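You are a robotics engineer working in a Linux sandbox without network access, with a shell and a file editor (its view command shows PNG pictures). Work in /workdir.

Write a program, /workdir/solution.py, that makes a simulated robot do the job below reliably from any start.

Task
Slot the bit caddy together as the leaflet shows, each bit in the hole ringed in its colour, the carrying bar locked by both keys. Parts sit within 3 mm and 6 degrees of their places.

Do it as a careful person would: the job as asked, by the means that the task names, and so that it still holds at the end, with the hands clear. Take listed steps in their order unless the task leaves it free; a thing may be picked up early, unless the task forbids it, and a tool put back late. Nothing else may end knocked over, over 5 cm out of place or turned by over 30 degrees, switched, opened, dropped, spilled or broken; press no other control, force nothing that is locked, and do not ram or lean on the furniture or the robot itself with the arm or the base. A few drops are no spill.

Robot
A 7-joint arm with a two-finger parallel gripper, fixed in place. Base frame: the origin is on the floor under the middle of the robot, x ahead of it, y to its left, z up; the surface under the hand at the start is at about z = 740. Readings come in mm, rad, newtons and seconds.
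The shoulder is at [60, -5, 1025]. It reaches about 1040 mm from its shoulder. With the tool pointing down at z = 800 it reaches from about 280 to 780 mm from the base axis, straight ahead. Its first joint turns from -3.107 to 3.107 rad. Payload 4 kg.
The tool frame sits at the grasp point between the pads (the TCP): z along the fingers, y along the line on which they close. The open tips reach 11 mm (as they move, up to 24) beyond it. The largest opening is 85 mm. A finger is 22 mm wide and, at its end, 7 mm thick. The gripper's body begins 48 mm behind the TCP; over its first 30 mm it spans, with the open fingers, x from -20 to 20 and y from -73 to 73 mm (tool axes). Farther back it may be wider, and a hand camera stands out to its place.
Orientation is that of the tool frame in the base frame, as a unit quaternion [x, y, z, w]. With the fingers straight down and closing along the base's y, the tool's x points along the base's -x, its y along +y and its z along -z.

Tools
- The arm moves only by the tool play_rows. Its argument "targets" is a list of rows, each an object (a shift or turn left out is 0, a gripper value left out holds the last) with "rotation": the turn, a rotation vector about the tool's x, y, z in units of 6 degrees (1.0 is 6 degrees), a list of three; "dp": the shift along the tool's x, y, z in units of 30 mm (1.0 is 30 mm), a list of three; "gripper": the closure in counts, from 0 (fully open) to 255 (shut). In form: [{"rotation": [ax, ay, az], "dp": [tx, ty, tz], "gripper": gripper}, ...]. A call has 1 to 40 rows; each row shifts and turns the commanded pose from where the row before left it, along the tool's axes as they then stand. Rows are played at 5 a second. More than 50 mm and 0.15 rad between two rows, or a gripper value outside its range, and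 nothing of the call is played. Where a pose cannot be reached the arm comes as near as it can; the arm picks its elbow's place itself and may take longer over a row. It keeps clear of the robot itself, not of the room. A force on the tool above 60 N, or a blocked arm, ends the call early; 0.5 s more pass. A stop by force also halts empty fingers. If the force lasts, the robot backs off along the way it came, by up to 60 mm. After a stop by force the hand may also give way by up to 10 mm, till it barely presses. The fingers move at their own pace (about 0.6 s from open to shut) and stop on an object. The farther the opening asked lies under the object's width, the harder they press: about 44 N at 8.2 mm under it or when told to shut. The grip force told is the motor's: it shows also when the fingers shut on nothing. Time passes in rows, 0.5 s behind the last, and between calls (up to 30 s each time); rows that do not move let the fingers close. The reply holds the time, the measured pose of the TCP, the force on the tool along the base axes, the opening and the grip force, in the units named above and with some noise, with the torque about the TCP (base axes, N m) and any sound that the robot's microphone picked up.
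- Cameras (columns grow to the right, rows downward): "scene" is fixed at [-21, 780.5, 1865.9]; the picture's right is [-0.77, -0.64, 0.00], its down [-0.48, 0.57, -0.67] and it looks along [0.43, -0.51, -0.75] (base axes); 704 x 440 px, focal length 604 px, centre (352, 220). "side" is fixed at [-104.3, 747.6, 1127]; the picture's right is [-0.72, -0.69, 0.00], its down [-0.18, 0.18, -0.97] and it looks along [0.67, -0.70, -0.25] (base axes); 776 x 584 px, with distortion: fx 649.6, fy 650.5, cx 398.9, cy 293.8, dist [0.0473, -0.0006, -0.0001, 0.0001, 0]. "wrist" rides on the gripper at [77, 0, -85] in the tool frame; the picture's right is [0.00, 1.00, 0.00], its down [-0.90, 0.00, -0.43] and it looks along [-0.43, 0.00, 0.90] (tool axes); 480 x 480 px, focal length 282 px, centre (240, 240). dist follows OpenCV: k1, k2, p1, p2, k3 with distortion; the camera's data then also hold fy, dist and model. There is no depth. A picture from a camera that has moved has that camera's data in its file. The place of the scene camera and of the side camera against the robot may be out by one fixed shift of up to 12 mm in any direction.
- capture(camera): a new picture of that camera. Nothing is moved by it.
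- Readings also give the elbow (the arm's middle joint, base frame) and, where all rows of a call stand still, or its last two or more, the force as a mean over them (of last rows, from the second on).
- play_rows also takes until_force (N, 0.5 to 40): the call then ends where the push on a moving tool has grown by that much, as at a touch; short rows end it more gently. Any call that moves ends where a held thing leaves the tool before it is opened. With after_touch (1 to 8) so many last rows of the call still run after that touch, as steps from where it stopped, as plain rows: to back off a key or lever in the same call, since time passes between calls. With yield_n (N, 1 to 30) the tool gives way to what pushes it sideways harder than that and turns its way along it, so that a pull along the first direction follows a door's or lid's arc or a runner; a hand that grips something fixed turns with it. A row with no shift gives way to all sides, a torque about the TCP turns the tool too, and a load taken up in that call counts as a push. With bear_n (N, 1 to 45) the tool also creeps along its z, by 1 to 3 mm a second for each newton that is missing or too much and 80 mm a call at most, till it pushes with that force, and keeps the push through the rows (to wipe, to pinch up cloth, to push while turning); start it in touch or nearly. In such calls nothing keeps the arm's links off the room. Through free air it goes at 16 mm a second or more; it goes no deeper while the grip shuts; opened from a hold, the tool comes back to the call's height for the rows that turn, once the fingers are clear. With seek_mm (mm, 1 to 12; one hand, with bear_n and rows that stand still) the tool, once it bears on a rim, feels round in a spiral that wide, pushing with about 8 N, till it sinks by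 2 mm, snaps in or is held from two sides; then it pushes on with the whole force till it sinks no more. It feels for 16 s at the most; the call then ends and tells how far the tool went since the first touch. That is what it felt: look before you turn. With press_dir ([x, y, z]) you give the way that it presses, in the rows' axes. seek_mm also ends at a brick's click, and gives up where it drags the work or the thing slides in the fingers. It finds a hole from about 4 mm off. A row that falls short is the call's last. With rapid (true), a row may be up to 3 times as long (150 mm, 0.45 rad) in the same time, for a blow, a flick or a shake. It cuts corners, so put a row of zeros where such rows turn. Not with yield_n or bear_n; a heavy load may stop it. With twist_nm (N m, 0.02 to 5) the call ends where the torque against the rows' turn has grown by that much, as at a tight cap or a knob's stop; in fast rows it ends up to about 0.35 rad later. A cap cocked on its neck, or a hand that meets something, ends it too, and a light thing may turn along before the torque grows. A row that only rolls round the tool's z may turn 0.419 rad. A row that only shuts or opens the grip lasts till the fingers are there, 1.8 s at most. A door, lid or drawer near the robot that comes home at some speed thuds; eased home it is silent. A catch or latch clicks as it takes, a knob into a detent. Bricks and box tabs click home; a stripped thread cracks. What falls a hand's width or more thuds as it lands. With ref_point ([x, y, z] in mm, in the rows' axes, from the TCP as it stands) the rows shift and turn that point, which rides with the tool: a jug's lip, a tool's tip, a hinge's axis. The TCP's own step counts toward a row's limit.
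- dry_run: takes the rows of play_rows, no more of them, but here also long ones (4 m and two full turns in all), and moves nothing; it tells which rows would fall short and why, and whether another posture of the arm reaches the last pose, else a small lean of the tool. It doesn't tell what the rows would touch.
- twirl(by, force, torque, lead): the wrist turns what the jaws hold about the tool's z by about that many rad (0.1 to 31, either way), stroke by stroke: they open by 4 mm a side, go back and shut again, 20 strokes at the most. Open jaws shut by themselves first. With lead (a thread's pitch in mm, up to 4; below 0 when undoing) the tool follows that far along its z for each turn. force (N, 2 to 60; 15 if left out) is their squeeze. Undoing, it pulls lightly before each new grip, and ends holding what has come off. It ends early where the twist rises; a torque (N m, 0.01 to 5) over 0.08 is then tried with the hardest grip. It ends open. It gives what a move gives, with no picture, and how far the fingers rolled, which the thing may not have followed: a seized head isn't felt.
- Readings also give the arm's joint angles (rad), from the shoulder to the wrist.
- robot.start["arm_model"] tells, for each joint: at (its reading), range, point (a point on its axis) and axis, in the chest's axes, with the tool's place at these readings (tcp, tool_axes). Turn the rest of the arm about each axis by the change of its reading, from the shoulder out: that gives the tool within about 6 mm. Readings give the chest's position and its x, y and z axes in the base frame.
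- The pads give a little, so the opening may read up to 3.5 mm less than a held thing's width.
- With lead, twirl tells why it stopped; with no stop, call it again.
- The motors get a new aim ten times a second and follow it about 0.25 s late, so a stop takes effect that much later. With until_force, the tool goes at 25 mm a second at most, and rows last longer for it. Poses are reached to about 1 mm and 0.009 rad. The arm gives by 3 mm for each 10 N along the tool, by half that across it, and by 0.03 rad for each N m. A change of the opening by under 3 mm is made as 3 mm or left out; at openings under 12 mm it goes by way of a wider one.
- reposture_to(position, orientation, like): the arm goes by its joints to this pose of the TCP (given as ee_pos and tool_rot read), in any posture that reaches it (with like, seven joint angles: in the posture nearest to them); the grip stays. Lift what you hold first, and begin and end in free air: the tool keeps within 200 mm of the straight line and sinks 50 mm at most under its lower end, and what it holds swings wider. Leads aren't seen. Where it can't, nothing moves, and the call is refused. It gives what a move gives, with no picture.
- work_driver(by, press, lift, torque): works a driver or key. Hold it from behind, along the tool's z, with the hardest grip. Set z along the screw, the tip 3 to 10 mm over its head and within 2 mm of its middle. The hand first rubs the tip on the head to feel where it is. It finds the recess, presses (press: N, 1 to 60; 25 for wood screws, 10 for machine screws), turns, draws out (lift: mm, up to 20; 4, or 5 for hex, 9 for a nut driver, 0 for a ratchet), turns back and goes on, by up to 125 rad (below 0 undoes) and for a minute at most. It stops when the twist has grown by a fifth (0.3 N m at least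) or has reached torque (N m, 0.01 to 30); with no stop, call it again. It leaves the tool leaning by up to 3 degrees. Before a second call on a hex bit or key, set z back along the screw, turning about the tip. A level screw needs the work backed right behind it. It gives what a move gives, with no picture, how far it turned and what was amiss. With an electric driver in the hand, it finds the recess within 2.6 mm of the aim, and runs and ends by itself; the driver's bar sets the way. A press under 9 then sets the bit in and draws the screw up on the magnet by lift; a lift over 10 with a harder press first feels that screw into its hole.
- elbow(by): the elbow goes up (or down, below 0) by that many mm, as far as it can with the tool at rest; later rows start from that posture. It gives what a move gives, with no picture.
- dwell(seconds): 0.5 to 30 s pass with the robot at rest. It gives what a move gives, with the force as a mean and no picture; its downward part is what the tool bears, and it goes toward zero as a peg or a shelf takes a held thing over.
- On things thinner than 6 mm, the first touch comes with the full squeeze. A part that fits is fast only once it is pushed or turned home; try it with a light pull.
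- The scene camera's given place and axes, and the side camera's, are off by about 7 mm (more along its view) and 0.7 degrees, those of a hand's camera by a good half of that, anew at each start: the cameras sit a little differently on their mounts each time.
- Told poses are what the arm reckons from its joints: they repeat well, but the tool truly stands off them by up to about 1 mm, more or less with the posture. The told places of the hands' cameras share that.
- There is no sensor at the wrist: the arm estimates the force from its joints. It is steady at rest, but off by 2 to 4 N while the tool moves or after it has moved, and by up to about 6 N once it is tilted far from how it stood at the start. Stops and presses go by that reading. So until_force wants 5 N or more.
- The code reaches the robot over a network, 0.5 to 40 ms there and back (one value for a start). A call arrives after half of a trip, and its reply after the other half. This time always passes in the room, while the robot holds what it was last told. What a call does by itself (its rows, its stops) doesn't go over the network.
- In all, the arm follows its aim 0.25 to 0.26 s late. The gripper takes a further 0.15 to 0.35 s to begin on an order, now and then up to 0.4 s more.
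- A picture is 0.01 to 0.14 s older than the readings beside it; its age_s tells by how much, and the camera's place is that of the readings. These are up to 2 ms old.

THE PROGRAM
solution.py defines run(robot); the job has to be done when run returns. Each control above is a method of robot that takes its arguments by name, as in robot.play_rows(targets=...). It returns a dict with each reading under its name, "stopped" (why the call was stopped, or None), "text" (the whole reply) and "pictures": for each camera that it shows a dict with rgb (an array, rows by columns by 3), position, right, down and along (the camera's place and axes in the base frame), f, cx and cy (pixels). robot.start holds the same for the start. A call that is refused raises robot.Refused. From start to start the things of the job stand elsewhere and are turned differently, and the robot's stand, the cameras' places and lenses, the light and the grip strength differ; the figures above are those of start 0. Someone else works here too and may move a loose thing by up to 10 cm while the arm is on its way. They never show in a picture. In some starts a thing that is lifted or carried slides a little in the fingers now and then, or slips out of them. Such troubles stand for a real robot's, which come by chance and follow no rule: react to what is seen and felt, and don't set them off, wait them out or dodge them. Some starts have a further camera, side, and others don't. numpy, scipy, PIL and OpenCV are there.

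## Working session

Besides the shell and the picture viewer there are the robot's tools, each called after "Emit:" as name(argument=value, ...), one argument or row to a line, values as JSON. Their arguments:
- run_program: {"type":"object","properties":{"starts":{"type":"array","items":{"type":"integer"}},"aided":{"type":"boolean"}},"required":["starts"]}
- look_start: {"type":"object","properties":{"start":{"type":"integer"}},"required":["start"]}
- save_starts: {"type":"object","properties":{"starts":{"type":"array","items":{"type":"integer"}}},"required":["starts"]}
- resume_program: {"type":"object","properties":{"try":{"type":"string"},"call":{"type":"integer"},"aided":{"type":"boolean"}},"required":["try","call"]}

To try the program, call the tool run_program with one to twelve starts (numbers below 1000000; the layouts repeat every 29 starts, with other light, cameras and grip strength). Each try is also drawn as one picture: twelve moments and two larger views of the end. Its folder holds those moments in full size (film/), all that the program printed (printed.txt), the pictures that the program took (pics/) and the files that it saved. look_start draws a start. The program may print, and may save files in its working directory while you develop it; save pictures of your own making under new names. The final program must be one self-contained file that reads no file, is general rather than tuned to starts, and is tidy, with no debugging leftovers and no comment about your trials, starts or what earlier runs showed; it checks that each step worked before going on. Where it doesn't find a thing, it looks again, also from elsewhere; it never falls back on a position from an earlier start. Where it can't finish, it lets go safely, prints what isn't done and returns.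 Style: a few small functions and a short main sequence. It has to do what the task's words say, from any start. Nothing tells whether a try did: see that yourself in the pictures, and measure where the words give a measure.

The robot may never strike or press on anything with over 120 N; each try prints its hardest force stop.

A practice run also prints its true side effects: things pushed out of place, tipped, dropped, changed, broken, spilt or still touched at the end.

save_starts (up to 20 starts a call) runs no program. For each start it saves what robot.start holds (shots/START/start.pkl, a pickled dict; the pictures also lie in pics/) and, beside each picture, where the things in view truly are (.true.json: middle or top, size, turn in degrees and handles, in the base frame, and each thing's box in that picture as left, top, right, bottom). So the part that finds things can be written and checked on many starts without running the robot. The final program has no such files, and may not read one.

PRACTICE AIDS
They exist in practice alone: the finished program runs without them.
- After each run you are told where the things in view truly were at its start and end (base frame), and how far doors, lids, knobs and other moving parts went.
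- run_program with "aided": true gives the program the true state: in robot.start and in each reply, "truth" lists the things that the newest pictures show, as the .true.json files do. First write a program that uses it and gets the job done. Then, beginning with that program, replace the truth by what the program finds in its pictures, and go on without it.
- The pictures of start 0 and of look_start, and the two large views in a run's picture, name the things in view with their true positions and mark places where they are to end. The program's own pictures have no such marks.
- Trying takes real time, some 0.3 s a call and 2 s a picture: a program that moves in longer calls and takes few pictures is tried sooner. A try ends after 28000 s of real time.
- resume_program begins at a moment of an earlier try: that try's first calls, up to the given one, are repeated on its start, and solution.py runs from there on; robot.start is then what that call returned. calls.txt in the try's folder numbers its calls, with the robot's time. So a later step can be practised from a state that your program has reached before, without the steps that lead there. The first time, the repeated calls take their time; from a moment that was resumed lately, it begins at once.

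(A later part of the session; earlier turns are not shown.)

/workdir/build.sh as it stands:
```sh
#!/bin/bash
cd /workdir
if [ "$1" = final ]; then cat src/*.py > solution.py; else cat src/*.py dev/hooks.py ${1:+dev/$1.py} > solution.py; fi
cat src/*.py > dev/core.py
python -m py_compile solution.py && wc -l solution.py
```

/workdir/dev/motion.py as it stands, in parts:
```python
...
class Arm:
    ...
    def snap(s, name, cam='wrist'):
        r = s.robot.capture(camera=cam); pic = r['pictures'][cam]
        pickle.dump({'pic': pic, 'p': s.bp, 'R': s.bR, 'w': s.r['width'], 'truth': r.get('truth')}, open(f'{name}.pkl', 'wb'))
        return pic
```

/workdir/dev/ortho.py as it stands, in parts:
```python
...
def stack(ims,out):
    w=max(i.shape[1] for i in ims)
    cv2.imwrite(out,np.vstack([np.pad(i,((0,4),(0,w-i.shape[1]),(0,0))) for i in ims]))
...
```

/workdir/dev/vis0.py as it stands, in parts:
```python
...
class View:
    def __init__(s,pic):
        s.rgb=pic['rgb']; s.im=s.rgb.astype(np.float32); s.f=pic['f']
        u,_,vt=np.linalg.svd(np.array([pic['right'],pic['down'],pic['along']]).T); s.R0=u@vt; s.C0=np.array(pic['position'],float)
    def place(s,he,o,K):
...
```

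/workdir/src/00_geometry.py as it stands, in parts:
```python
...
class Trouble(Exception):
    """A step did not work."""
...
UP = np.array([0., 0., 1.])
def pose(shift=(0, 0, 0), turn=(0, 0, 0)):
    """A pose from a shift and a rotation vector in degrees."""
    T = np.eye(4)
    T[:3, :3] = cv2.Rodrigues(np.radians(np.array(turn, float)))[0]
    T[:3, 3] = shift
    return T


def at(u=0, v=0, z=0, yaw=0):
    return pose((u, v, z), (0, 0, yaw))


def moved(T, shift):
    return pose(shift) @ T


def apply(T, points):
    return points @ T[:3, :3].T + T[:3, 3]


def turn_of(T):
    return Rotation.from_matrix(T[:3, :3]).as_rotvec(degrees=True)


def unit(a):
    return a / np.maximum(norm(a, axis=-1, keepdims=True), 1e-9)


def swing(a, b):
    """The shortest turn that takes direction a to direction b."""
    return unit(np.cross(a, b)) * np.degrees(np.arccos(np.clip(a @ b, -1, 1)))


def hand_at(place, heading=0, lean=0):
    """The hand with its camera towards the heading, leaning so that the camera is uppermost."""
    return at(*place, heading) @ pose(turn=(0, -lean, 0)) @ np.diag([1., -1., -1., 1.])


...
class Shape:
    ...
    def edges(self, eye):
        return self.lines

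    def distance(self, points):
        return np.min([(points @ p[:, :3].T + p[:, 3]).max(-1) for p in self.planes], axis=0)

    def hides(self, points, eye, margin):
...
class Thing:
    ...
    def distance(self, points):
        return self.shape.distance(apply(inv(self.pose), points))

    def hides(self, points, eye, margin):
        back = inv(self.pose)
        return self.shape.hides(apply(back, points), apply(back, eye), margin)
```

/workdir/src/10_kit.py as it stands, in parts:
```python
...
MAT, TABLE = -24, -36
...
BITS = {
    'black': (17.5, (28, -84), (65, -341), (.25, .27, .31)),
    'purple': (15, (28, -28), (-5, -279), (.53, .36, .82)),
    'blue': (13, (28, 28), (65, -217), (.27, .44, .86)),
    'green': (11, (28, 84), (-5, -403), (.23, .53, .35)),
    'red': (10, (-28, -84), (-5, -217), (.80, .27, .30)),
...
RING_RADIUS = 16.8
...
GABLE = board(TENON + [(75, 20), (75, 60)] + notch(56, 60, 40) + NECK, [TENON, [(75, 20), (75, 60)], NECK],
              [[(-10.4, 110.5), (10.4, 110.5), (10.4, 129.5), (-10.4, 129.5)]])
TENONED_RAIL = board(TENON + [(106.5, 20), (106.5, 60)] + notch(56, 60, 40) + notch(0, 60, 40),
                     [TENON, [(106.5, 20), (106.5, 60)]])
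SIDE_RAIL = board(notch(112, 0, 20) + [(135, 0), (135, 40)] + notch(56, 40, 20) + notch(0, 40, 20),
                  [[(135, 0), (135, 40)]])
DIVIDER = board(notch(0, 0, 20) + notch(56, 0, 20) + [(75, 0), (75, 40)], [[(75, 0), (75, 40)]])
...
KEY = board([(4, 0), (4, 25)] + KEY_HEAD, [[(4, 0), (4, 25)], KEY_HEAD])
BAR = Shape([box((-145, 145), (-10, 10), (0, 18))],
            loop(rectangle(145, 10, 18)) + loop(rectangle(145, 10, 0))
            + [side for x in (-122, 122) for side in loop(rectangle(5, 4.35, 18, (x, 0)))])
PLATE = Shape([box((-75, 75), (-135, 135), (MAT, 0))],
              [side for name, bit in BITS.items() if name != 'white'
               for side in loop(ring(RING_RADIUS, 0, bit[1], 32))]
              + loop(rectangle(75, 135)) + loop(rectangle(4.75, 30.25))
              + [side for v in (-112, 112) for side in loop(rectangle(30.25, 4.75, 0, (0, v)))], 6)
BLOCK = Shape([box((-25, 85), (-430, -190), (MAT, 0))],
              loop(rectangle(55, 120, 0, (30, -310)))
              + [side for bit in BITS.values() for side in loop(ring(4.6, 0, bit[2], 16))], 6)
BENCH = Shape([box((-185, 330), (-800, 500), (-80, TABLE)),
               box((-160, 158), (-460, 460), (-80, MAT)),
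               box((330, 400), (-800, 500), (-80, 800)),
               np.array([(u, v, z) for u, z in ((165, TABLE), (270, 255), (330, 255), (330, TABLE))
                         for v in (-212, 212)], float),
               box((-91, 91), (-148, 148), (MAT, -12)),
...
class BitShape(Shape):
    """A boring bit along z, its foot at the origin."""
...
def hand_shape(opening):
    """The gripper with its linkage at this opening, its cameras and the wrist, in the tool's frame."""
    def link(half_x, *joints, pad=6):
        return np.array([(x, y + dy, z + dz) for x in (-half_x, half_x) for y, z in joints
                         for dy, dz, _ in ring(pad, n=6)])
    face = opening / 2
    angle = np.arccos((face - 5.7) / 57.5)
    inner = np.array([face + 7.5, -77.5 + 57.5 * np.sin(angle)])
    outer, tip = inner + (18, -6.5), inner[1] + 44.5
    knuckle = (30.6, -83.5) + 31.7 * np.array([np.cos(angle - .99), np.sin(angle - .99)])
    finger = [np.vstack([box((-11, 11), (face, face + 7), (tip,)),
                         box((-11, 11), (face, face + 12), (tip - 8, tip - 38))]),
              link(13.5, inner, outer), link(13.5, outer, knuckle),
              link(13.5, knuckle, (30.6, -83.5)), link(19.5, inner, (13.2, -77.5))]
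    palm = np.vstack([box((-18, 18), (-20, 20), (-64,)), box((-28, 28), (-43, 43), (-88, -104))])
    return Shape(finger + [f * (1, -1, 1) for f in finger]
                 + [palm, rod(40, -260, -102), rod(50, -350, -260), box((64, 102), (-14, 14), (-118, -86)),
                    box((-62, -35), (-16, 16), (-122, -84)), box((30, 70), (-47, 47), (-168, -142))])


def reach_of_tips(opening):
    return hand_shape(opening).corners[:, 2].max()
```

View /tmp/a.png

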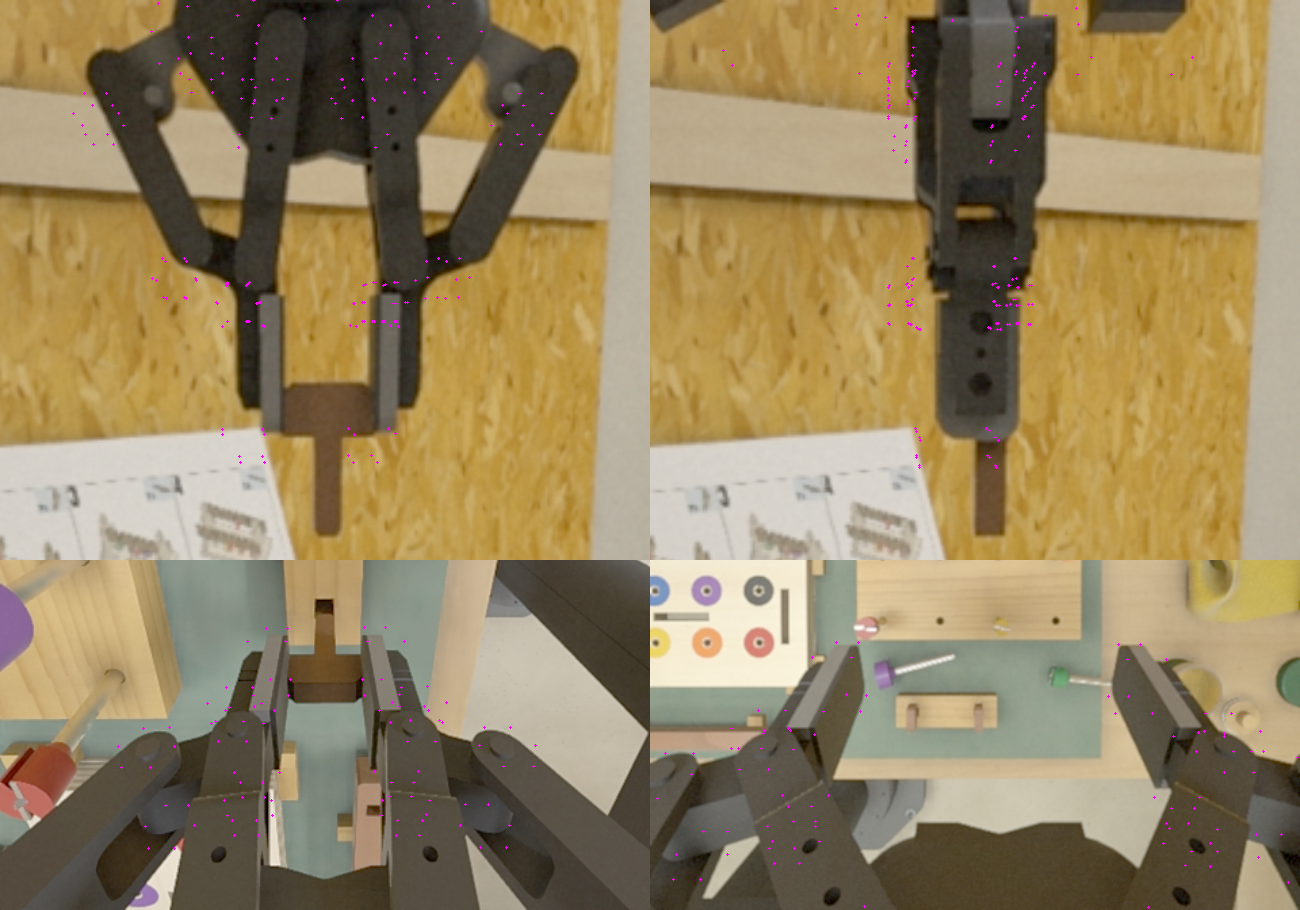

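```bash
cd /workdir; python - <<'E'
s=open('src/10_kit.py').read()
s=s.replace("link(13.5, outer, knuckle),","link(13.5, outer, knuckle + (6, -10)),")
open('src/10_kit.py','w').write(s)
E
cat > src/20_view.py <<'E'


# ---------------------------------------------------------------- pictures

class View:
    """A picture of the wrist camera, with the pose and opening of the hand that took it."""

    def __init__(self, picture, hand, opening):
        self.rgb = picture['rgb'].astype(np.float32)
        self.focal, self.middle = picture['f'], np.array([picture['cx'], picture['cy']]) - .5
        left, _, right = np.linalg.svd(np.array([picture[k] for k in ('right', 'down', 'along')]).T)
        self.told = pose(picture['position'])
        self.told[:3, :3] = left @ right
        self.camera = self.told
        self.hand = Thing('hand', hand_shape(round(opening)), hand)

    @property
    def eye(self):
        return self.camera[:3, 3]

    def pixels(self, points):
        q = (points - self.eye) @ self.camera[:3, :3]
        return q[..., :2] / np.maximum(q[..., 2:], 1) * self.focal + self.middle

    def colours(self, pixels):
        return np.stack([map_coordinates(self.rgb[..., c], [pixels[..., 1], pixels[..., 0]], order=1, mode='nearest')
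                         for c in range(3)], -1)

    def shows(self, points, others=()):
        seen = (abs(self.pixels(points) - self.middle) < self.middle - 8).all(-1)
        for other in (self.hand, *others):
            seen &= ~other.hides(points, self.eye, 1 if other is self.hand else -.3)
        return seen

    def outline(self, thing, others=()):
        """The visible edge points of a thing, in its own frame, and their normals in the picture."""
        eye = apply(inv(thing.pose), self.eye)
        points, ways = thing.shape.edges(eye)
        seen = ~thing.shape.hides(points, eye, -.3)
        seen &= self.shows(apply(thing.pose, points), [other for other in others if other is not thing])
        points, ways = points[seen], ways[seen]
        step = self.pixels(apply(thing.pose, points + .1 * ways)) - self.pixels(apply(thing.pose, points))
        return points, unit(step[:, ::-1] * (1, -1))

    def match(self, pixels, normals, reach):
        """The strongest edge within reach along each normal, and whether it is strong enough."""
        offsets = np.arange(-reach - .5, reach + .51, .25)
        profile = self.colours(pixels[:, None] + offsets[:, None] * normals[:, None])
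        slope, offsets = norm(profile[:, 4:] - profile[:, :-4], axis=-1), offsets[2:-2]
        best = slope.argmax(1)
        weight = (slope - .6 * slope.max(1, keepdims=True)).clip(0) * (abs(offsets - offsets[best, None]) < 1.6)
        offset = weight @ offsets / (weight.sum(1) + 1e-9)
        return pixels + offset[:, None] * normals, (slope.max(1) > 6) & (abs(offsets[best]) < reach - .1)


def adjust(views, thing, others, put, spread, reaches):
    """Fits a thing's edges to the pictures; put(x) sets the poses from the unknowns x, which
    have this spread around zero. Returns the share of the edge points that lie on an edge."""
    spread = np.array(spread, float)
    x = np.zeros(len(spread))
    for reach in reaches:
        put(x * spread)
        marks = []
        for view in views:
            points, normals = view.outline(thing, others)
            marks.append((view, points, normals, *view.match(view.pixels(apply(thing.pose, points)), normals, reach)))
        strong = np.concatenate([mark[-1] for mark in marks])

        def misses(x):
            put(x * spread)
            return np.concatenate([((view.pixels(apply(thing.pose, points)) - found) * normals).sum(1)
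                                   for view, points, normals, found, _ in marks])

        miss = misses(x)
        slopes = np.array([(misses(x + 1e-3 * e) - miss) / 1e-3 for e in np.eye(len(x))]).T
        step = np.zeros(len(x))
        for scale in np.geomspace(reach, .2 * reach, 6):
            weight = strong / (1 + ((miss + slopes @ step) / scale) ** 2) / (.5 * reach) ** 2
            step = np.linalg.solve((slopes.T * weight) @ slopes + np.eye(len(x)), -(slopes.T * weight) @ miss - x)
        x = x + step
    return np.sum(strong & (abs(misses(x)) < .8)) / max(len(strong), 20)


def fit(views, thing, others, spread, reaches=(6, 3, 2, 2)):
    """Refines a thing's pose; spread holds the shifts (mm) and turns (degrees) to expect in its frame."""
    start = thing.pose

    def put(x):
        thing.pose = start @ pose(x[:3], x[3:])
    return adjust(views, thing, others, put, spread, reaches)


def spot_plate(picture, height):
    """The likeness of the best match to the plate's rings in any camera's picture, and its base pose."""
    cell = 4.
    x, y = np.meshgrid(np.arange(-200, 1000, cell), np.arange(-900, 900, cell))
    axes = np.array([picture[k] for k in ('right', 'down', 'along')]).T
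    q = (np.dstack([x, y, 0 * x + height]) - picture['position']) @ axes
    pixels = (q[..., :2] / np.maximum(q[..., 2:], 1) * picture['f'] + (picture['cx'], picture['cy'])).astype('f4')
    top = cv2.remap(picture['rgb'], pixels[..., 0], pixels[..., 1], cv2.INTER_LINEAR).astype('f4')
    top = np.log(cv2.GaussianBlur(top, (0, 0), .8) + 8)
    a, b = np.meshgrid(*[np.arange(-30, 31) * cell] * 2)
    best = (-1, None)
    for yaw in range(0, 360, 5):
        patch = apply(at(yaw=-yaw), np.dstack([a, b, 0 * a]))[..., :2]
        inside = (abs(patch) < (62, 104)).all(-1).astype('f4')
        pattern = np.zeros(a.shape + (3,), 'f4')
        for _, centre, _, paint in BITS.values():
            pattern[norm(patch - centre, axis=-1) < RING_RADIUS] = np.log(paint)
        pattern = (pattern - pattern[inside > 0].mean(0)) * inside[..., None]
        overlap = sum(cv2.filter2D(top[..., c], -1, pattern[..., c]) for c in range(3)) / norm(pattern)
        scatter = (cv2.filter2D((top ** 2).sum(-1), -1, inside)
                   - (cv2.filter2D(top, -1, inside) ** 2).sum(-1) / inside.sum())
        score = overlap / np.sqrt(scatter.clip(0) + 20)
        i = np.unravel_index(score.argmax(), score.shape)
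        if score[i] > best[0]:
            best = (score[i], at(x[i], y[i], height, yaw))
    return best
E
cat > src/30_arm.py <<'E'


# ---------------------------------------------------------------- the arm

SHOULDER, HAND_LENGTH, STRETCH = np.array([60., -5., 1025.]), 309, 722
CAMERA = np.array([77., 0., -85.])


class Arm:
    """The robot, moved and read in the plate's frame."""

    def __init__(self, robot):
        self.robot = robot
        self.base = np.eye(4)      # the robot's base
        self.mount = np.eye(4)     # the wrist camera against its told pose
        self.read(robot.start)
        self.aim = self.pose       # the commanded pose
        self.opening = self.width

    def read(self, reply):
        hand = pose(reply['ee_pos'], Rotation.from_quat(reply['tool_rot']).as_rotvec(degrees=True))
        self.pose, self.width, self.reply = self.base @ hand, reply['width'], reply

    def rebase(self, origin):
        """From now on, poses count from this origin."""
        self.base, self.pose, self.aim = (inv(origin) @ T for T in (self.base, self.pose, self.aim))

    def overreach(self, hand):
        return norm(apply(hand, -HAND_LENGTH * UP) - apply(self.base, SHOULDER)) - STRETCH

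    def drawn_in(self, hand):
        """The pose, shifted towards the robot as far as it takes to reach it."""
        while self.overreach(hand) > 0:
            inward = apply(self.base, SHOULDER) - apply(hand, -HAND_LENGTH * UP)
            hand = moved(hand, 5 * unit(inward * (1, 1, 0)))
        return hand

    def between(self, start, end, step):
        """Poses on the straight way, turning the hand the way round that keeps its last joint in range."""
        def split(hand):
            lean = swing(-UP, hand[:3, 2])
            level = pose(turn=-lean) @ hand
            out = hand[:3, 3] - apply(self.base, SHOULDER)
            bearing, heading = np.degrees(np.arctan2([out[1], level[1, 0]], [out[0], level[0, 0]]))
            return np.r_[hand[:3, 3], lean[:2], bearing + (heading - bearing + 180) % 360 - 180]
        a, b = split(start), split(end)
        n = int(np.ceil(max(norm((b - a)[:3]) / step, norm((b - a)[3:]) / min(7.5, step), 1)))
        return [pose(s[:3], (*s[3:5], 0)) @ hand_at((0, 0, 0), s[5]) for s in np.linspace(a, b, n + 1)[1:]]

    def play(self, poses, opening=None, **options):
        """Plays one row for each pose; tells whether all were played without a stop."""
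        for i in range(0, len(poses), 40):
            chain = [self.aim] + poses[i:i + 40]
            rows = [{'dp': list(T[:3, 3] / 30), 'rotation': list(turn_of(T) / 6)}
                    for T in (inv(a) @ b for a, b in zip(chain, chain[1:]))]
            if opening is not None:
                self.opening = opening
                rows[0]['gripper'] = int(np.clip(round((85.3 - opening) * 3), 0, 255))
            self.read(self.robot.play_rows(targets=rows, **options))
            self.aim = chain[-1]
            if self.reply['stopped'] or norm((self.pose - self.aim)[:3, 3]) > 8:
                self.aim = self.stop_on(chain)
                return False
        return True

    def stop_on(self, chain):
        """The commanded pose after an early end: on the rows' line, as far as the hand got."""
        stops = []
        for a, b in zip(chain, chain[1:]):
            line, step = (b - a)[:3, 3], inv(a) @ b
            share = np.clip((self.pose - a)[:3, 3] @ line / (line @ line + 1e-9), 0, 1)
            stops.append(a @ pose(share * step[:3, 3], share * turn_of(step)))
        stop = min(stops, key=lambda T: norm((T - self.pose)[:3, 3]) + norm(turn_of(inv(T) @ self.pose)))
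        return stop if norm((stop - self.pose)[:3, 3]) < 4 else self.pose

    def go(self, *goals, step=45, **options):
        """Moves through the goals in straight lines, pausing at each corner."""
        poses = []
        for goal in goals:
            poses += poses[-1:] + self.between(poses[-1] if poses else self.aim, goal, step)
        return self.play(poses, **options)

    def grip(self, opening):
        self.play([self.aim] * 2, opening)

    def unwind(self):
        """Rolls the hand to the middle of its last joint's range."""
        roll = np.degrees(self.reply['joint angles'][6])
        self.play([self.aim @ at(yaw=a) for a in np.linspace(0, roll, 10)], opening=85)

    def trim(self):
        """In free air, lets the commanded pose follow a lasting offset of the measured one."""
        error = inv(self.aim) @ self.pose
        self.aim = self.aim @ pose(.3 * error[:3, 3], .3 * turn_of(error))

    def look(self):
        view = View(self.robot.capture(camera='wrist')['pictures']['wrist'], self.pose, self.width)
        view.told = self.base @ view.told
        view.camera = view.told @ self.mount
        return view


def eye_at(place, heading=0, lean=25):
    """The hand's pose that puts its camera at this place; at a lean of 25 it looks straight down."""
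    return hand_at(place, heading, lean) @ pose(-CAMERA)
E
cat > src/40_job.py <<'E'


# ---------------------------------------------------------------- the job

class Job:
    def __init__(self, robot):
        self.arm = Arm(robot)
        self.plate = Thing('plate', PLATE)
        self.things = [Thing('bench', BENCH), self.plate, Thing('block', BLOCK)]
        self.held, self.in_hand = None, None

    def clearance(self, hand, opening, load=None, but=()):
        """The gap between the things around and the hand at this pose, with a load (thing, pose in hand)."""
        points = hand_shape(round(opening)).skin
        if load:
            points = np.vstack([points, apply(load[1], load[0].shape.skin)])
        points = apply(hand, points)
        gap = 99
        for thing in self.things:
            if thing not in but and not (load and thing is load[0]):
                corners = apply(thing.pose, thing.shape.corners)
                near = ((points > corners.min(0) - 25) & (points < corners.max(0) + 25)).all(1)
                gap = min(gap, thing.distance(points[near]).min(initial=99))
        return gap

    def travel(self, goal, opening=None):
        """Moves to a pose by way of the lowest height that clears everything."""
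        arm, load = self.arm, self.held and (self.held, self.in_hand)
        for height in np.arange(max(arm.aim[2, 3], goal[2, 3]), 420, 15):
            first, second = (arm.drawn_in(moved(T, (height - T[2, 3]) * UP)) for T in (arm.aim, goal))
            if all(self.clearance(T, opening or arm.width, load) > 12
                   for T in [first] + arm.between(first, second, 15)):
                break
        if not arm.go(first, second, goal, step=30 if load else 45, opening=opening):
            raise Trouble('the arm was stopped on its way')
        arm.trim()

    def find_plate(self):
        arm = self.arm
        arm.unwind()
        score, place = spot_plate(arm.robot.start['pictures']['scene'], 776)
        arm.rebase(place)
        arm.go(eye_at((20, 0, 320)), opening=0)
        score, place = spot_plate(arm.robot.capture(camera='wrist')['pictures']['wrist'], 776)
        arm.rebase(arm.base @ place)

    def calibrate(self):
        """Finds the plate exactly, by sight and touch, and with it how the camera sits on the hand."""
        arm, views = self.arm, []
        for eye in (eye_at((0, -90, 250), -90, 0), eye_at((30, -70, 270)), eye_at((30, 70, 270)),
                    eye_at((0, 90, 250), 90, 0), eye_at((60, 0, 170), 0, 0)):
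            arm.go(eye)
            views.append(arm.look())
        arm.go(hand_at((-55, 0, 45)))
        arm.go(hand_at((-55, 0, 5)), step=2, until_force=6)
        self.plate.pose = at(z=arm.pose[2, 3] - reach_of_tips(0))
        arm.go(hand_at((-55, 0, 60)))
        start = self.plate.pose

        def put(x):
            arm.mount = pose(x[:3], x[3:6])
            self.plate.pose = start @ at(x[6], x[7], 0, x[8])
            for view, slack in zip(views, x[9:].reshape(-1, 6)):
                view.camera = view.told @ arm.mount @ pose(slack[:3], slack[3:])
        spread = [6] * 3 + [.6] * 3 + [10, 10, 3] + ([.3] * 3 + [.04] * 3) * len(views)
        support = adjust(views, self.plate, [], put, spread, (16, 10, 6, 3, 2, 2))
        arm.rebase(self.plate.pose)
        self.plate.pose = np.eye(4)
        return support

    def press_in(self, seat, depth, way=-UP, spread=.6, tries=12):
        """Pushes the held thing in until the hand is at seat, feeling for the opening if it meets the rim."""
        arm = self.arm
        across = np.linalg.svd([way])[2][1:]
        offsets = np.array(list(product(np.arange(-3, 3.1, .2), repeat=2))) @ across
        belief = 1 / (1 + (norm(offsets, axis=1) / spread) ** 2) ** 2
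        for _ in range(tries):
            aim = offsets[belief.argmax()]
            arm.go(moved(seat, aim - way * (depth + 3)), step=10)
            arm.trim()
            arm.go(moved(seat, aim - way * (depth - 5)), step=1.5, until_force=7)
            miss = (arm.pose - seat)[:3, 3]
            if -miss @ way < depth - 3:
                arm.go(moved(seat, aim + 4 * way), step=3, until_force=12)
                return -(arm.pose - seat)[:3, 3] @ way
            for tried, doubt in ((miss - way * (miss @ way), .9), (aim, .3)):
                belief *= 1 - doubt * np.exp(-(norm(offsets - tried, axis=1) / .6) ** 4)
        return depth
E
cat > dev/hooks.py <<'E'


# ================= development hooks =================
import pickle, time, traceback
np.set_printoptions(suppress=True, linewidth=220)
LOG = open('log.txt', 'w', buffering=1)
def log(*a): print(*a, file=LOG)
def fmt(T): return f"{T[:3, 3].round(1)}"
def vec(T): return np.r_[T[:3, 3], turn_of(T)].round(2)
STATE = {'n': 0, 'tag': '', 'truth': {}, 'job': None}
_play = Arm.play
def play(self, poses, opening=None, **o):
    ok = _play(self, poses, opening, **o); r = self.reply; e = self.pose @ inv(poses[-1])
    log(f" {r['time']:.1f} n{len(poses)} {fmt(self.pose)} e{(self.pose - poses[-1])[:3, 3].round(1)}{turn_of(e).round(1)} F{np.round(self.base[:3,:3] @ r['wrist_force'], 0)} w{r['width']}",
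        f"q{np.round(r['joint angles'][4:], 1)}" if len(poses) > 8 and not o else '', o or '', (r['stopped'] or '')[:(38 if 'as was asked' in (r['stopped'] or '') else 200)], r.get('sound') or '')
    return ok
Arm.play = play
_look = Arm.look
def look(self):
    cap = self.robot.capture
    box_ = {}
    class R:
        def capture(s, camera): box_['r'] = cap(camera=camera); return box_['r']
    robot, self.robot = self.robot, R()
    try: v = _look(self)
    finally: self.robot = robot
    STATE['n'] += 1; job = STATE['job']; truth = box_['r'].get('truth')
    name = f"v{STATE['n']:03d}_{STATE['tag']}"
    pickle.dump({'pic': box_['r']['pictures']['wrist'], 'hand': self.pose, 'w': self.width, 'base': self.base, 'mount': self.mount, 'truth': truth,
                 'things': [(t.name, t.pose) for t in job.things] if job else [], 'held': job and job.held and (job.held.name, job.in_hand)}, open(name + '.pkl', 'wb'))
    log('  look', name)
    return v
Arm.look = look
_init = Job.__init__
def init(self, robot): _init(self, robot); STATE['job'] = self
Job.__init__ = init
E
cat > dev/t1.py <<'E'

def run(robot):
    job = Job(robot); arm = job.arm
    STATE['tag'] = 'cal'
    job.find_plate(); log('rough', vec(inv(arm.base)))
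    log('support', job.calibrate(), vec(inv(arm.base)), vec(arm.mount))
    W = job.things
    P = []
    def add(name, shape, start, goal, grasp, opening, depth): 
        t = Thing(name, shape, start, goal); W.append(t); P.append((t, grasp, opening, depth))
    add('gable1', GABLE, at(-55, 370, MAT), at(0, -112, -20), hand_at((0, 0, 124)), 26, 20)
    add('gable2', GABLE, at(-55, 425, MAT), at(0, 112, -20), hand_at((0, 0, 124)), 26, 20)
    add('trail', TENONED_RAIL, at(133, 0, MAT, 90), at(0, 0, -20, 90), hand_at((-22, 0, 64), 0, 10), 22, 20)
    add('rail1', SIDE_RAIL, at(70, 310, MAT, 90), at(-56, 0, 0, 90), hand_at((-32, 0, 42), 0, 20), 22, 40)
    add('rail2', SIDE_RAIL, at(130, 310, MAT, 90), at(56, 0, 0, 90), hand_at((-32, 0, 42), 0, 20), 22, 40)
    for i, (v, g) in enumerate(((209, -56), (262, 0), (315, 56))):
        add(f'div{i}', DIVIDER, at(-55, v, MAT), at(0, g, 0), hand_at((-35, 0, 44), 0, 20), 20, 40)
    for n, (r, ringpos, hole, _) in BITS.items():
        h = 90 if ringpos[1] < 0 else -90
        add(n, BitShape(r), at(*hole, MAT, h), at(*ringpos, -20, h), hand_at((0, 0, 95)), 2 * r + 12, 20)
    add('bar', BAR, at(-132, 0, -14, 90), at(0, 0, 91, 90), hand_at((-133, 0, 22), 180), 34, 0)
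    add('key1', KEY, at(-105, -255, MAT), at(0, 122, 84), hand_at((0, 7, 50), 90), 40, 25)
    add('key2', KEY, at(-105, -315, MAT), at(0, -122, 84), hand_at((0, -7, 50), -90), 40, 25)
    for t, grasp, opening, depth in P:
        if t.name in SKIP: continue
        log('=====', t.name); t0 = time.time()
        try:
            g = t.pose @ grasp
            log('clear', job.clearance(g, opening, but=[t]), job.clearance(t.goal @ grasp, opening, but=[t]), arm.overreach(g), arm.overreach(t.goal @ grasp))
            if arm.overreach(moved(g, 45 * UP)) > 8: log('too far'); continue
            job.travel(moved(g, 45 * UP), opening); STATE['tag'] = t.name + '_above'; arm.look()
            arm.go(g, step=8, until_force=12)
            arm.grip(0)
            job.held, job.in_hand = t, inv(arm.pose) @ t.pose
            job.in_hand = inv(grasp) @ at(0, 0, 0) ; job.in_hand = moved(job.in_hand, (inv(arm.pose) @ t.pose - inv(grasp))[:3, 3] * (1, 0, 1))
            if arm.width < 5: job.held = None; arm.go(moved(g, 45 * UP), opening=opening); continue
            arm.go(moved(g, 32 * UP), step=8); STATE['tag'] = t.name + '_lift'; arm.look()
            seat = t.goal @ inv(job.in_hand)
            if t.name == 'bar':
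                V = np.array([0, 1., 0])
                job.travel(moved(seat, -275 * V)); STATE['tag'] = 'bar_hover'; arm.look()
                log('left', job.press_in(moved(seat, -245 * V), 16.5, V, tries=20))
                arm.go(moved(seat, -45 * V), step=5, until_force=10); arm.look()
                log('left', job.press_in(moved(seat, -20 * V), 17.5, V, tries=20))
                arm.go(moved(seat, 0 * V), step=3, until_force=10); arm.look()
            else:
                hover = moved(seat, (depth + 5) * UP)
                if t.name == 'trail':
                    job.travel(at(yaw=25) @ hover); arm.go(*[at(yaw=a) @ hover for a in (12, 0)], step=4)
                else: job.travel(hover)
                STATE['tag'] = t.name + '_hover'; arm.look()
                log('left', job.press_in(seat, depth))
            arm.grip(opening); t.pose = t.goal; job.held = None
            arm.go(moved(arm.aim, 45 * UP), step=15); STATE['tag'] = t.name + '_done'; arm.look()
        except Trouble as e: log('TROUBLE', e); break
        log('real', time.time() - t0)
SKIP = ['blue', 'green']
E
./build.sh t1
```

```text
646 solution.py
```

Emit:
run_program(
  starts=[0],
  aided=true,
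)

```text
start 0: the program ran to its end; ended at 485 s after 316 calls; force stops 0; side effects: none; picture: runs/010_start0/film.png
truly, at the start (base frame, mm): gable end middle [495.0, 460.0, 826.0], turned 0.0 degrees; long side rail middle [620.0, 345.0, 772.0], turned -90.0 degrees; gable end middle [495.0, 405.0, 826.0], turned 0.0 degrees; long side rail middle [680.0, 345.0, 772.0], turned -90.0 degrees; tenoned rail middle [683.0, 35.0, 782.0], turned -90.0 degrees; cross divider middle [495.0, 350.0, 772.0], turned 0.0 degrees; cross divider middle [495.0, 297.0, 772.0], turned 0.0 degrees; cross divider middle [495.0, 244.0, 772.0], turned 0.0 degrees; white boring bit middle [615.0, -244.0, 795.0], turned -90.0 degrees; yellow boring bit middle [545.0, -306.0, 795.0], turned -90.0 degrees; orange boring bit middle [615.0, -368.0, 795.0], turned -90.0 degrees; red boring bit middle [545.0, -182.0, 795.0], turned -90.0 degrees; green boring bit middle [552.0, -408.0, 760.0], turned -100.0 degrees; blue boring bit middle [670.0, -160.0, 761.0], turned 137.0 degrees; purple boring bit middle [545.0, -244.0, 795.0], turned -90.0 degrees; black boring bit middle [615.0, -306.0, 795.0], turned -90.0 degrees
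truly, at the end (base frame, mm): gable end middle [551.0, 148.0, 830.0], turned 0.0 degrees; long side rail middle [495.0, 36.0, 796.0], turned -90.0 degrees; gable end middle [551.0, -76.0, 830.0], turned 0.0 degrees; long side rail middle [607.0, 36.0, 796.0], turned -90.0 degrees; tenoned rail middle [551.0, 36.0, 786.0], turned -90.0 degrees; cross divider middle [551.0, 92.0, 796.0], turned 0.0 degrees; cross divider middle [551.0, 36.0, 796.0], turned 0.0 degrees; cross divider middle [551.0, -20.0, 796.0], turned 0.0 degrees; white boring bit middle [523.0, 120.0, 799.0], turned -90.0 degrees; yellow boring bit middle [522.0, 63.0, 799.0], turned -90.0 degrees; orange boring bit middle [523.0, 7.0, 799.0], turned -90.0 degrees; red boring bit middle [523.0, -48.0, 799.0], turned -90.0 degrees; green boring bit middle [552.0, -408.0, 760.0], turned -100.0 degrees; blue boring bit middle [670.0, -160.0, 761.0], turned 137.0 degrees; purple boring bit middle [579.0, 7.0, 799.0], turned -89.0 degrees; black boring bit middle [578.0, -48.0, 799.0], turned -90.0 degrees
```

```bash
cd /workdir; cut -c1-190 runs/010_start0/log.txt | grep -v look | sed -e "s/{'until_force': \([0-9]*\)}/U\1/" -e 's/stopped in row \([0-9]*\): the force on the t.*/STOP\1/' -e 's/  */ /g' | awk '/=====/{n++} n<=4 || n==7 || n==9 || n==10' | head -130
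```

```text
 2.6 n10 [ 502. -220.2 1042.4] e[-0.4 -0.5 0.2][-0. 0. 0.1] F[ 1. -2. -2.] w85.1 q[ 0.7 1.6 -0.8] 
 7.3 n7 [-14.4 1.4 210.6] e[-0.5 1.4 0.2][-0.1 0.2 0.1] F[ 0. 0. -1.] w0.0 
rough [552. 36. 776. 0. 0. 0.]
 12.7 n13 [ 0.1 -12.8 165.2] e[0.1 0.2 0.2][-0.1 -0.1 -0.2] F[2. 0. 0.] w0.0 q[ 0.6 1.2 -2.1] 
 15.9 n13 [ -3.8 -69.7 160.3] e[ 0.1 0.3 -0.1][ 0.2 0. -0.1] F[ 0. -1. -1.] w0.0 q[ 1.1 0.8 -0.9] 
 17.3 n4 [ -3.6 70.6 161.1] e[0.3 0.6 0.7][ 0. 0. -0.2] F[ 1. -1. -1.] w0.0 
 20.4 n13 [ -0.3 13.4 164.8] e[-0.3 0.4 -0.2][0.3 0. 0. ] F[ 1. -0. 0.] w0.0 q[1. 1.5 0.7] 
 23.4 n12 [-16.5 0. 84.9] e[ 0.5 0. -0.1][ 0.1 0.3 -0.2] F[ 2. -1. -1.] w0.0 q[ 0.9 1.2 -0.8] 
 24.3 n2 [-55.1 0.6 45.8] e[-0.1 0.6 0.8][0.1 0.2 0. ] F[ 1. -1. 0.] w0.0 
 27.5 n20 [-55. 0.5 23.9] e[ 0. 0.5 18.9][0.1 0.3 0. ] F[ 1. -0. 1.] w0.0 U6 STOP13
 28.2 n1 [-54.9 0.3 59.6] e[ 0.1 0.3 -0.4][0.1 0.1 0.1] F[ 2. -1. -0.] w0.0 
support 0.0 [552. 36. 775.68 0. 0. 0. ] [0. 0. 0. 0. 0. 0.]
===== gable1
clear 5.890085149239951 91.96527373608251 -101.20314876092425 -198.6481143032837
 32.1 n15 [-54. 370.7 145.4] e[1. 0.7 0.4][0.1 0.1 0. ] F[ 0. -1. -1.] w26.0 q[ 0.8 1.4 -1.2] 
 34.5 n6 [-54.6 370. 99.6] e[ 0.4 0. -0.4][0.1 0.2 0. ] F[ 0. -1. -1.] w26.0 U12 
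 35.8 n2 [-54.6 369.8 99.7] e[ 0.4 -0.2 -0.3][0. 0.2 0. ] F[ 1. -2. -0.] w8.7 
 37.1 n4 [-54.4 369.9 132.6] e[ 0.6 -0.1 0.6][0.1 0.1 0. ] F[ 0. -1. -2.] w8.7 
 42.2 n22 [ -0.8 -112.5 128.7] e[-0.7 -0.5 -0. ][-0. 0. 0.] F[ 0. 1. -0.] w8.7 q[ 0.8 1.3 -0.5] 
 43.0 n1 [ -1.1 -112.8 126.6] e[-1. -0.8 -0.1][-0. 0. 0.] F[ 1. 1. -0.] w8.7 
 44.7 n6 [ 0.2 -113. 119.5] e[ 0.3 -1. 0.8][-0. 0. 0.] F[ 0. -0. -1.] w8.7 U7 
 46.6 n7 [ 0.6 -112.8 104.2] e[ 0.7 -0.8 4.5][-0.2 0.2 0. ] F[-1. -2. 8.] w8.7 U12 
left 0.49938973668710673
 48.4 n2 [ 0.5 -112.9 104.3] e[ 0.6 -0.9 4.6][-0.1 0.1 0. ] F[-0. -1. 0.] w26.0 
 49.5 n3 [ 0.2 -112.2 145.9] e[ 0.3 -0.2 1.2][-0.1 0.1 0. ] F[ 2. -0. -1.] w26.4 
real 44.653515100479126
===== gable2
clear 99 91.96527373608251 -63.498875848832654 -181.38442839453035
 53.5 n16 [-54.7 425.6 145.6] e[0.3 0.6 0.6][-0.1 0.1 -0.1] F[ 0. 1. -1.] w26.0 q[ 0.8 1.5 -1.2] 
 55.9 n6 [-54.3 425. 100. ] e[0.7 0. 0. ][-0.1 0.1 -0.1] F[ 0. -1. 0.] w26.0 U12 
 57.2 n2 [-54.3 425. 100.6] e[0.7 0. 0.6][-0.2 0.1 -0.1] F[ 1. -1. 1.] w8.7 
 58.5 n4 [-54.5 425.1 132.8] e[0.5 0.1 0.8][-0.1 0.1 -0.1] F[ 1. -1. -2.] w8.7 
 62.4 n16 [ 0.7 111.4 129.3] e[ 0.2 -0.6 -0.3][ 0.1 0. -0.1] F[ 1. 1. -1.] w8.7 q[ 0.8 1.3 -0.9] 
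 63.1 n1 [ 0.4 111.2 128.1] e[-0.1 -0.8 0.5][ 0.1 0. -0.1] F[ 0. 1. -1.] w8.7 
 64.8 n6 [ 0.8 111.2 119.6] e[ 0.3 -0.8 -0. ][-0.1 0. -0.1] F[ 1. 0. -1.] w8.7 U7 
 66.8 n7 [ 0.5 111.4 105.2] e[ 0. -0.6 4.6][-0.1 0.1 -0.1] F[ 0. -1. 8.] w8.7 U12 
left 0.5998433687473437
 68.3 n2 [ 0.4 111.3 105.2] e[-0.1 -0.7 4.6][-0. 0. -0.1] F[1. 0. 0.] w26.4 
 69.4 n3 [ 0.6 111.7 145.8] e[ 0.1 -0.3 0.2][ 0.1 0. -0.1] F[ 1. -0. -1.] w26.4 
real 45.35299730300903
===== trail
clear 14.98489589253495 6.6690115449077325 -88.87362833621364 -218.94541745894531
 73.8 n19 [132.9 -22.1 85.6] e[-0.1 -0.1 0.6][-0. -0.1 -0.1] F[ 0. 0. -0.] w21.3 q[1.1 1.5 1.1] 
 76.2 n6 [133.3 -22.1 40.1] e[ 0.3 -0.1 0.1][-0. -0.1 -0.1] F[-0. -1. -0.] w21.3 U12 
 77.7 n2 [132.4 -22.3 39.7] e[-0.6 -0.3 -0.3][-0.1 0.2 -0.1] F[-3. -1. 0.] w8.7 
 79.0 n4 [133.2 -21.6 72.9] e[0.2 0.4 0.9][-0. -0.1 -0.1] F[-0. 0. -2.] w8.7 
 83.0 n16 [ 9.6 -20.4 68.8] e[ 0.1 -0.1 0.1][-0. -0. -0.2] F[-0. -2. 0.] w8.7 q[1.1 1.4 1.2] 
 85.3 n9 [ 0.1 -23.5 69.2] e[ 0.1 -1.1 0.5][-0.2 -0.1 0.2] F[-0. -1. -1.] w8.7 q[1.1 1.3 0.8] 
 86.0 n1 [ 0. -23.2 66.7] e[ 0. -0.8 0. ][-0.3 -0. 0.2] F[-1. -1. -1.] w8.7 
 87.8 n6 [ -0.3 -22.5 63.8] e[-0.3 -0.1 5.1][-0.3 -0. 0.2] F[-2. -2. -0.] w8.7 U7 STOP6
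 88.5 n1 [ -0.1 -22.8 66.9] e[-0.5 -0.4 0.2][-0.2 -0.1 0.2] F[-2. -1. -2.] w8.7 
 90.3 n6 [ 0.3 -22.5 63.7] e[-0.1 -0.1 5. ][-0.1 0. -0.1] F[-2. -2. 0.] w8.7 U7 STOP6
 91.0 n1 [ -0.7 -21.8 67.1] e[-0.7 0. 0.4][-0.2 -0.1 -0.1] F[-1. -2. -1.] w8.7 
 92.8 n6 [ -0.3 -21.9 63.5] e[-0.3 -0.1 4.8][-0.1 0. -0.1] F[-2. -2. 0.] w8.7 U7 STOP6
 93.6 n1 [ 0.3 -23.3 66.9] e[ 0.3 -0.1 0.2][ 0.1 0.1 -0.1] F[-2. -0. -0.] w8.7 
 95.4 n6 [ 0.2 -23. 63.8] e[0.2 0.2 5.1][ 0.2 0.2 -0.1] F[-2. 0. -0.] w8.7 U7 STOP6
 96.1 n1 [ 1. -22.2 66.8] e[ 0.4 -0.4 0.1][ 0.2 0.2 -0.1] F[-1. -0. -2.] w8.7 
 97.9 n6 [ 0.7 -21.7 63.9] e[0.1 0.1 5.2][ 0.2 0.3 -0.1] F[-1. -1. -0.] w8.7 U7 STOP6
 98.6 n1 [ -0.8 -22.7 66.7] e[-0.2 0.3 0. ][ 0.2 0.2 -0.1] F[-1. -2. -1.] w8.7 
 100.3 n6 [ -1. -22.4 58. ] e[-0.4 0.6 -0.7][-0.2 0.2 -0.1] F[-3. -0. 1.] w8.7 U7 
 102.3 n7 [ -1.5 -22.5 44. ] e[-0.9 0.5 4.3][-0.1 0. -0.1] F[-6. -0. 9.] w8.7 U12 
left 0.3420504735090901
 104.0 n2 [ -1.5 -22.6 44.1] e[-0.9 0.4 4.4][-0. 0.1 -0.1] F[-1. -1. -1.] w22.0 
 105.1 n3 [ -0.8 -22.6 84.5] e[-0.2 0.4 -0.2][-0. 0.1 -0.1] F[-0. -0. -2.] w22.0 
real 90.12047028541565
===== rail1
clear 15.44532895665711 12.087908321201446 -117.98483901085103 -267.75243617789056
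 108.7 n14 [ 69.6 278.5 62.9] e[-0.4 0.5 -0.1][ 0.1 -0.2 -0. ] F[-1. -1. -1.] w22.0 q[1. 1.2 0.6] 
 111.0 n6 [ 69.7 278.5 17.8] e[-0.3 0.5 -0.2][ 0.1 -0.2 -0. ] F[-1. -2. 0.] w22.0 U12 
 112.5 n2 [ 69.2 278.6 17.6] e[-0.8 0.6 -0.4][ 0.1 -0.3 0. ] F[-2. -2. 0.] w9.1 
 113.9 n4 [ 69.9 277.8 51. ] e[-0.1 -0.2 1. ][ 0.1 -0.2 -0. ] F[-1. -1. -2.] w8.7 
 119.2 n23 [-55.5 -30.7 85.8] e[ 0.5 0.6 -0.9][ 0.1 -0.1 0.1] F[ 0. -0. -2.] w8.7 q[1. 1.2 0.8] 
 119.9 n1 [-55.9 -31.7 84.6] e[ 0.1 -0.4 -0.1][-0. -0.1 0.1] F[ 0. 0. -1.] w8.7 
 121.6 n6 [-56.2 -31.5 76.6] e[-0.2 -0.2 -0.1][-0. -0.1 0.1] F[-0. 0. -1.] w8.7 U7 
 124.8 n13 [-56.6 -31. 41.6] e[-0.6 0.3 3.9][0.2 0. 0. ] F[-3. -4. 8.] w8.7 U12 
left -0.06327447516432727
 126.7 n2 [-56.6 -31. 41.6] e[-0.6 0.3 3.9][0.2 0. 0. ] F[ 1. -1. 0.] w22.0 
 127.8 n3 [-56.3 -31.2 82.7] e[-0.3 0.1 0. ][ 0.1 -0.1 -0. ] F[ 1. -1. -1.] w22.0 
real 49.14293336868286
===== div1
clear 17.366607272953317 4.740232608150357 -293.8190494320528 -358.21850344901594
 175.3 n13 [-91.1 262.5 64.5] e[-1.1 0.5 -0.5][ 0.1 -0. 0. ] F[ 1. -1. -2.] w19.6 q[ 0.9 0.6 -1.6] 
 177.7 n6 [-89.9 261.7 19.7] e[ 0.1 -0.3 -0.3][ 0. -0. -0.1] F[-0. 1. -0.] w19.6 U12 
 179.0 n2 [-89.8 261.5 19.8] e[ 0.2 -0.5 -0.2][ 0. -0. -0.1] F[-0. 0. -0.] w8.7 
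 180.3 n4 [-90.8 262.9 51.8] e[-0.8 0.9 -0.2][ 0. -0. -0.1] F[ 0. 0. -2.] w8.7 
 185.1 n20 [-35.3 0.5 89. ] e[-0.5 0.5 0.2][ 0. -0. -0.1] F[-0. -1. -1.] w8.7 q[ 0.6 0.3 -0.7] 
 185.9 n1 [-34.8 -0.3 87.1] e[-0. -0.3 0.3][ 0. -0. -0.1] F[-1. -0. -1.] w8.7 
 187.6 n6 [-34.3 -0.2 78.2] e[ 0.5 -0.2 -0.6][-0.1 0.1 -0. ] F[-0. -2. -0.] w8.7 U7 
 190.7 n13 [-34.7 -0.6 43.4] e[ 0.1 -0.6 3.6][ 0. -0.3 -0.1] F[-2. -3. 8.] w8.7 U12 
left -0.42195982971060175
 192.5 n2 [-34.8 -0.6 43.5] e[-0. -0.6 3.7][ 0. -0.1 -0.1] F[-0. -1. 1.] w19.6 
 193.6 n3 [-34.5 0.9 84.9] e[0.3 0.9 0.1][ 0. -0.1 -0.1] F[ 1. -1. -1.] w19.6 
real 49.47099804878235
===== black
clear 73.32450274574543 4.0 -75.99140579079096 -183.12286229037693
 220.1 n19 [ 65.6 -340.5 116.2] e[0.6 0.5 0.2][-0. -0. 0.] F[ 1. -0. 0.] w46.7 q[0.7 1.4 1.7] 
 222.5 n6 [ 65.3 -341. 71.3] e[0.3 0. 0.3][-0. -0. 0.] F[ 2. -1. 0.] w46.7 U12 
 224.3 n2 [ 65.3 -340.9 71.7] e[0.3 0.1 0.7][-0. -0.2 0. ] F[ 2. -1. 0.] w35.1 
 225.6 n4 [ 66.3 -340.9 103.8] e[1.3 0.1 0.8][-0. -0.2 0. ] F[-1. -0. -1.] w35.1 
 230.6 n21 [ 28.2 -83.2 100.5] e[ 0.2 0.7 -0.2][-0. -0.2 0. ] F[ 1. -1. -0.] w35.1 q[0.6 1.1 1.2] 
 231.4 n1 [ 28.5 -84. 99.3] e[ 0.5 -0.1 0.6][-0. -0. 0.] F[ 0. -1. -1.] w35.1 
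 233.1 n6 [ 28.3 -83.3 90.7] e[0.3 0.6 0. ][-0. -0.2 0. ] F[ 0. -2. -2.] w35.1 U7 
 235.0 n7 [ 28.4 -83.4 75.3] e[0.4 0.5 3.6][-0.2 -0. 0. ] F[-0. -1. 5.] w35.1 U12 
left -0.39876836338595467
 236.8 n2 [ 28.3 -83.3 75.3] e[0.3 0.6 3.6][-0. -0.2 0. ] F[ 1. -1. -1.] w46.7 
 237.9 n3 [ 28.3 -83.3 116.8] e[0.3 0.6 0.1][-0. -0.2 0. ] F[ 1. -1. -2.] w46.7 
real 46.39336800575256
===== purple
clear 56.57293080091642 12.572930800916417 -164.42390313773456 -184.6839202609733
 240.8 n11 [ -4.6 -278.9 116.1] e[0.4 0.1 0.1][0.1 0.1 0. ] F[-1. -2. 0.] w42.0 q[0.6 1.2 1.6] 
 243.1 n6 [ -5.3 -278.1 71.1] e[-0.3 0.9 0.1][0.1 0.1 0. ] F[ 1. -2. -0.] w42.0 U12 
 244.4 n2 [ -5. -278.6 71.2] e[0. 0.4 0.2][0.1 0.1 0. ] F[ 1. -2. -1.] w30.0 
 245.7 n4 [ -4.3 -278.6 102.9] e[ 0.7 0.4 -0.1][0.1 0.1 0. ] F[ 1. -1. -2.] w30.0 
 250.7 n21 [ 28.3 -27.1 99.5] e[ 0.3 0.4 -0.7][ 0.1 0.1 -0. ] F[ 0. -1. -0.] w30.0 q[0.6 1.1 1.1] 
 251.5 n1 [ 28.1 -27.3 98.4] e[0.1 0.2 0.2][ 0.1 0.1 -0. ] F[ 0. -1. 0.] w30.0 
 253.2 n6 [ 28.3 -27.8 90.2] e[ 0.3 -0.3 0. ][ 0.2 0.1 -0. ] F[-1. -1. -1.] w30.0 U7 
 255.1 n7 [ 28.7 -27.6 75. ] e[ 0.7 -0.1 3.8][ 0. 0.2 -0. ] F[-1. -2. 6.] w30.0 U12 
left -0.1992437388038013
 256.9 n2 [ 28.6 -27.6 75.1] e[ 0.6 -0.1 3.9][ 0. 0.2 -0. ] F[ 0. -2. 1.] w41.6 
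 258.0 n3 [ 28.2 -27.7 116.9] e[ 0.2 -0.2 0.7][ 0.2 0. -0. ] F[ 0. -2. -1.] w41.6 
real 42.48967504501343
```

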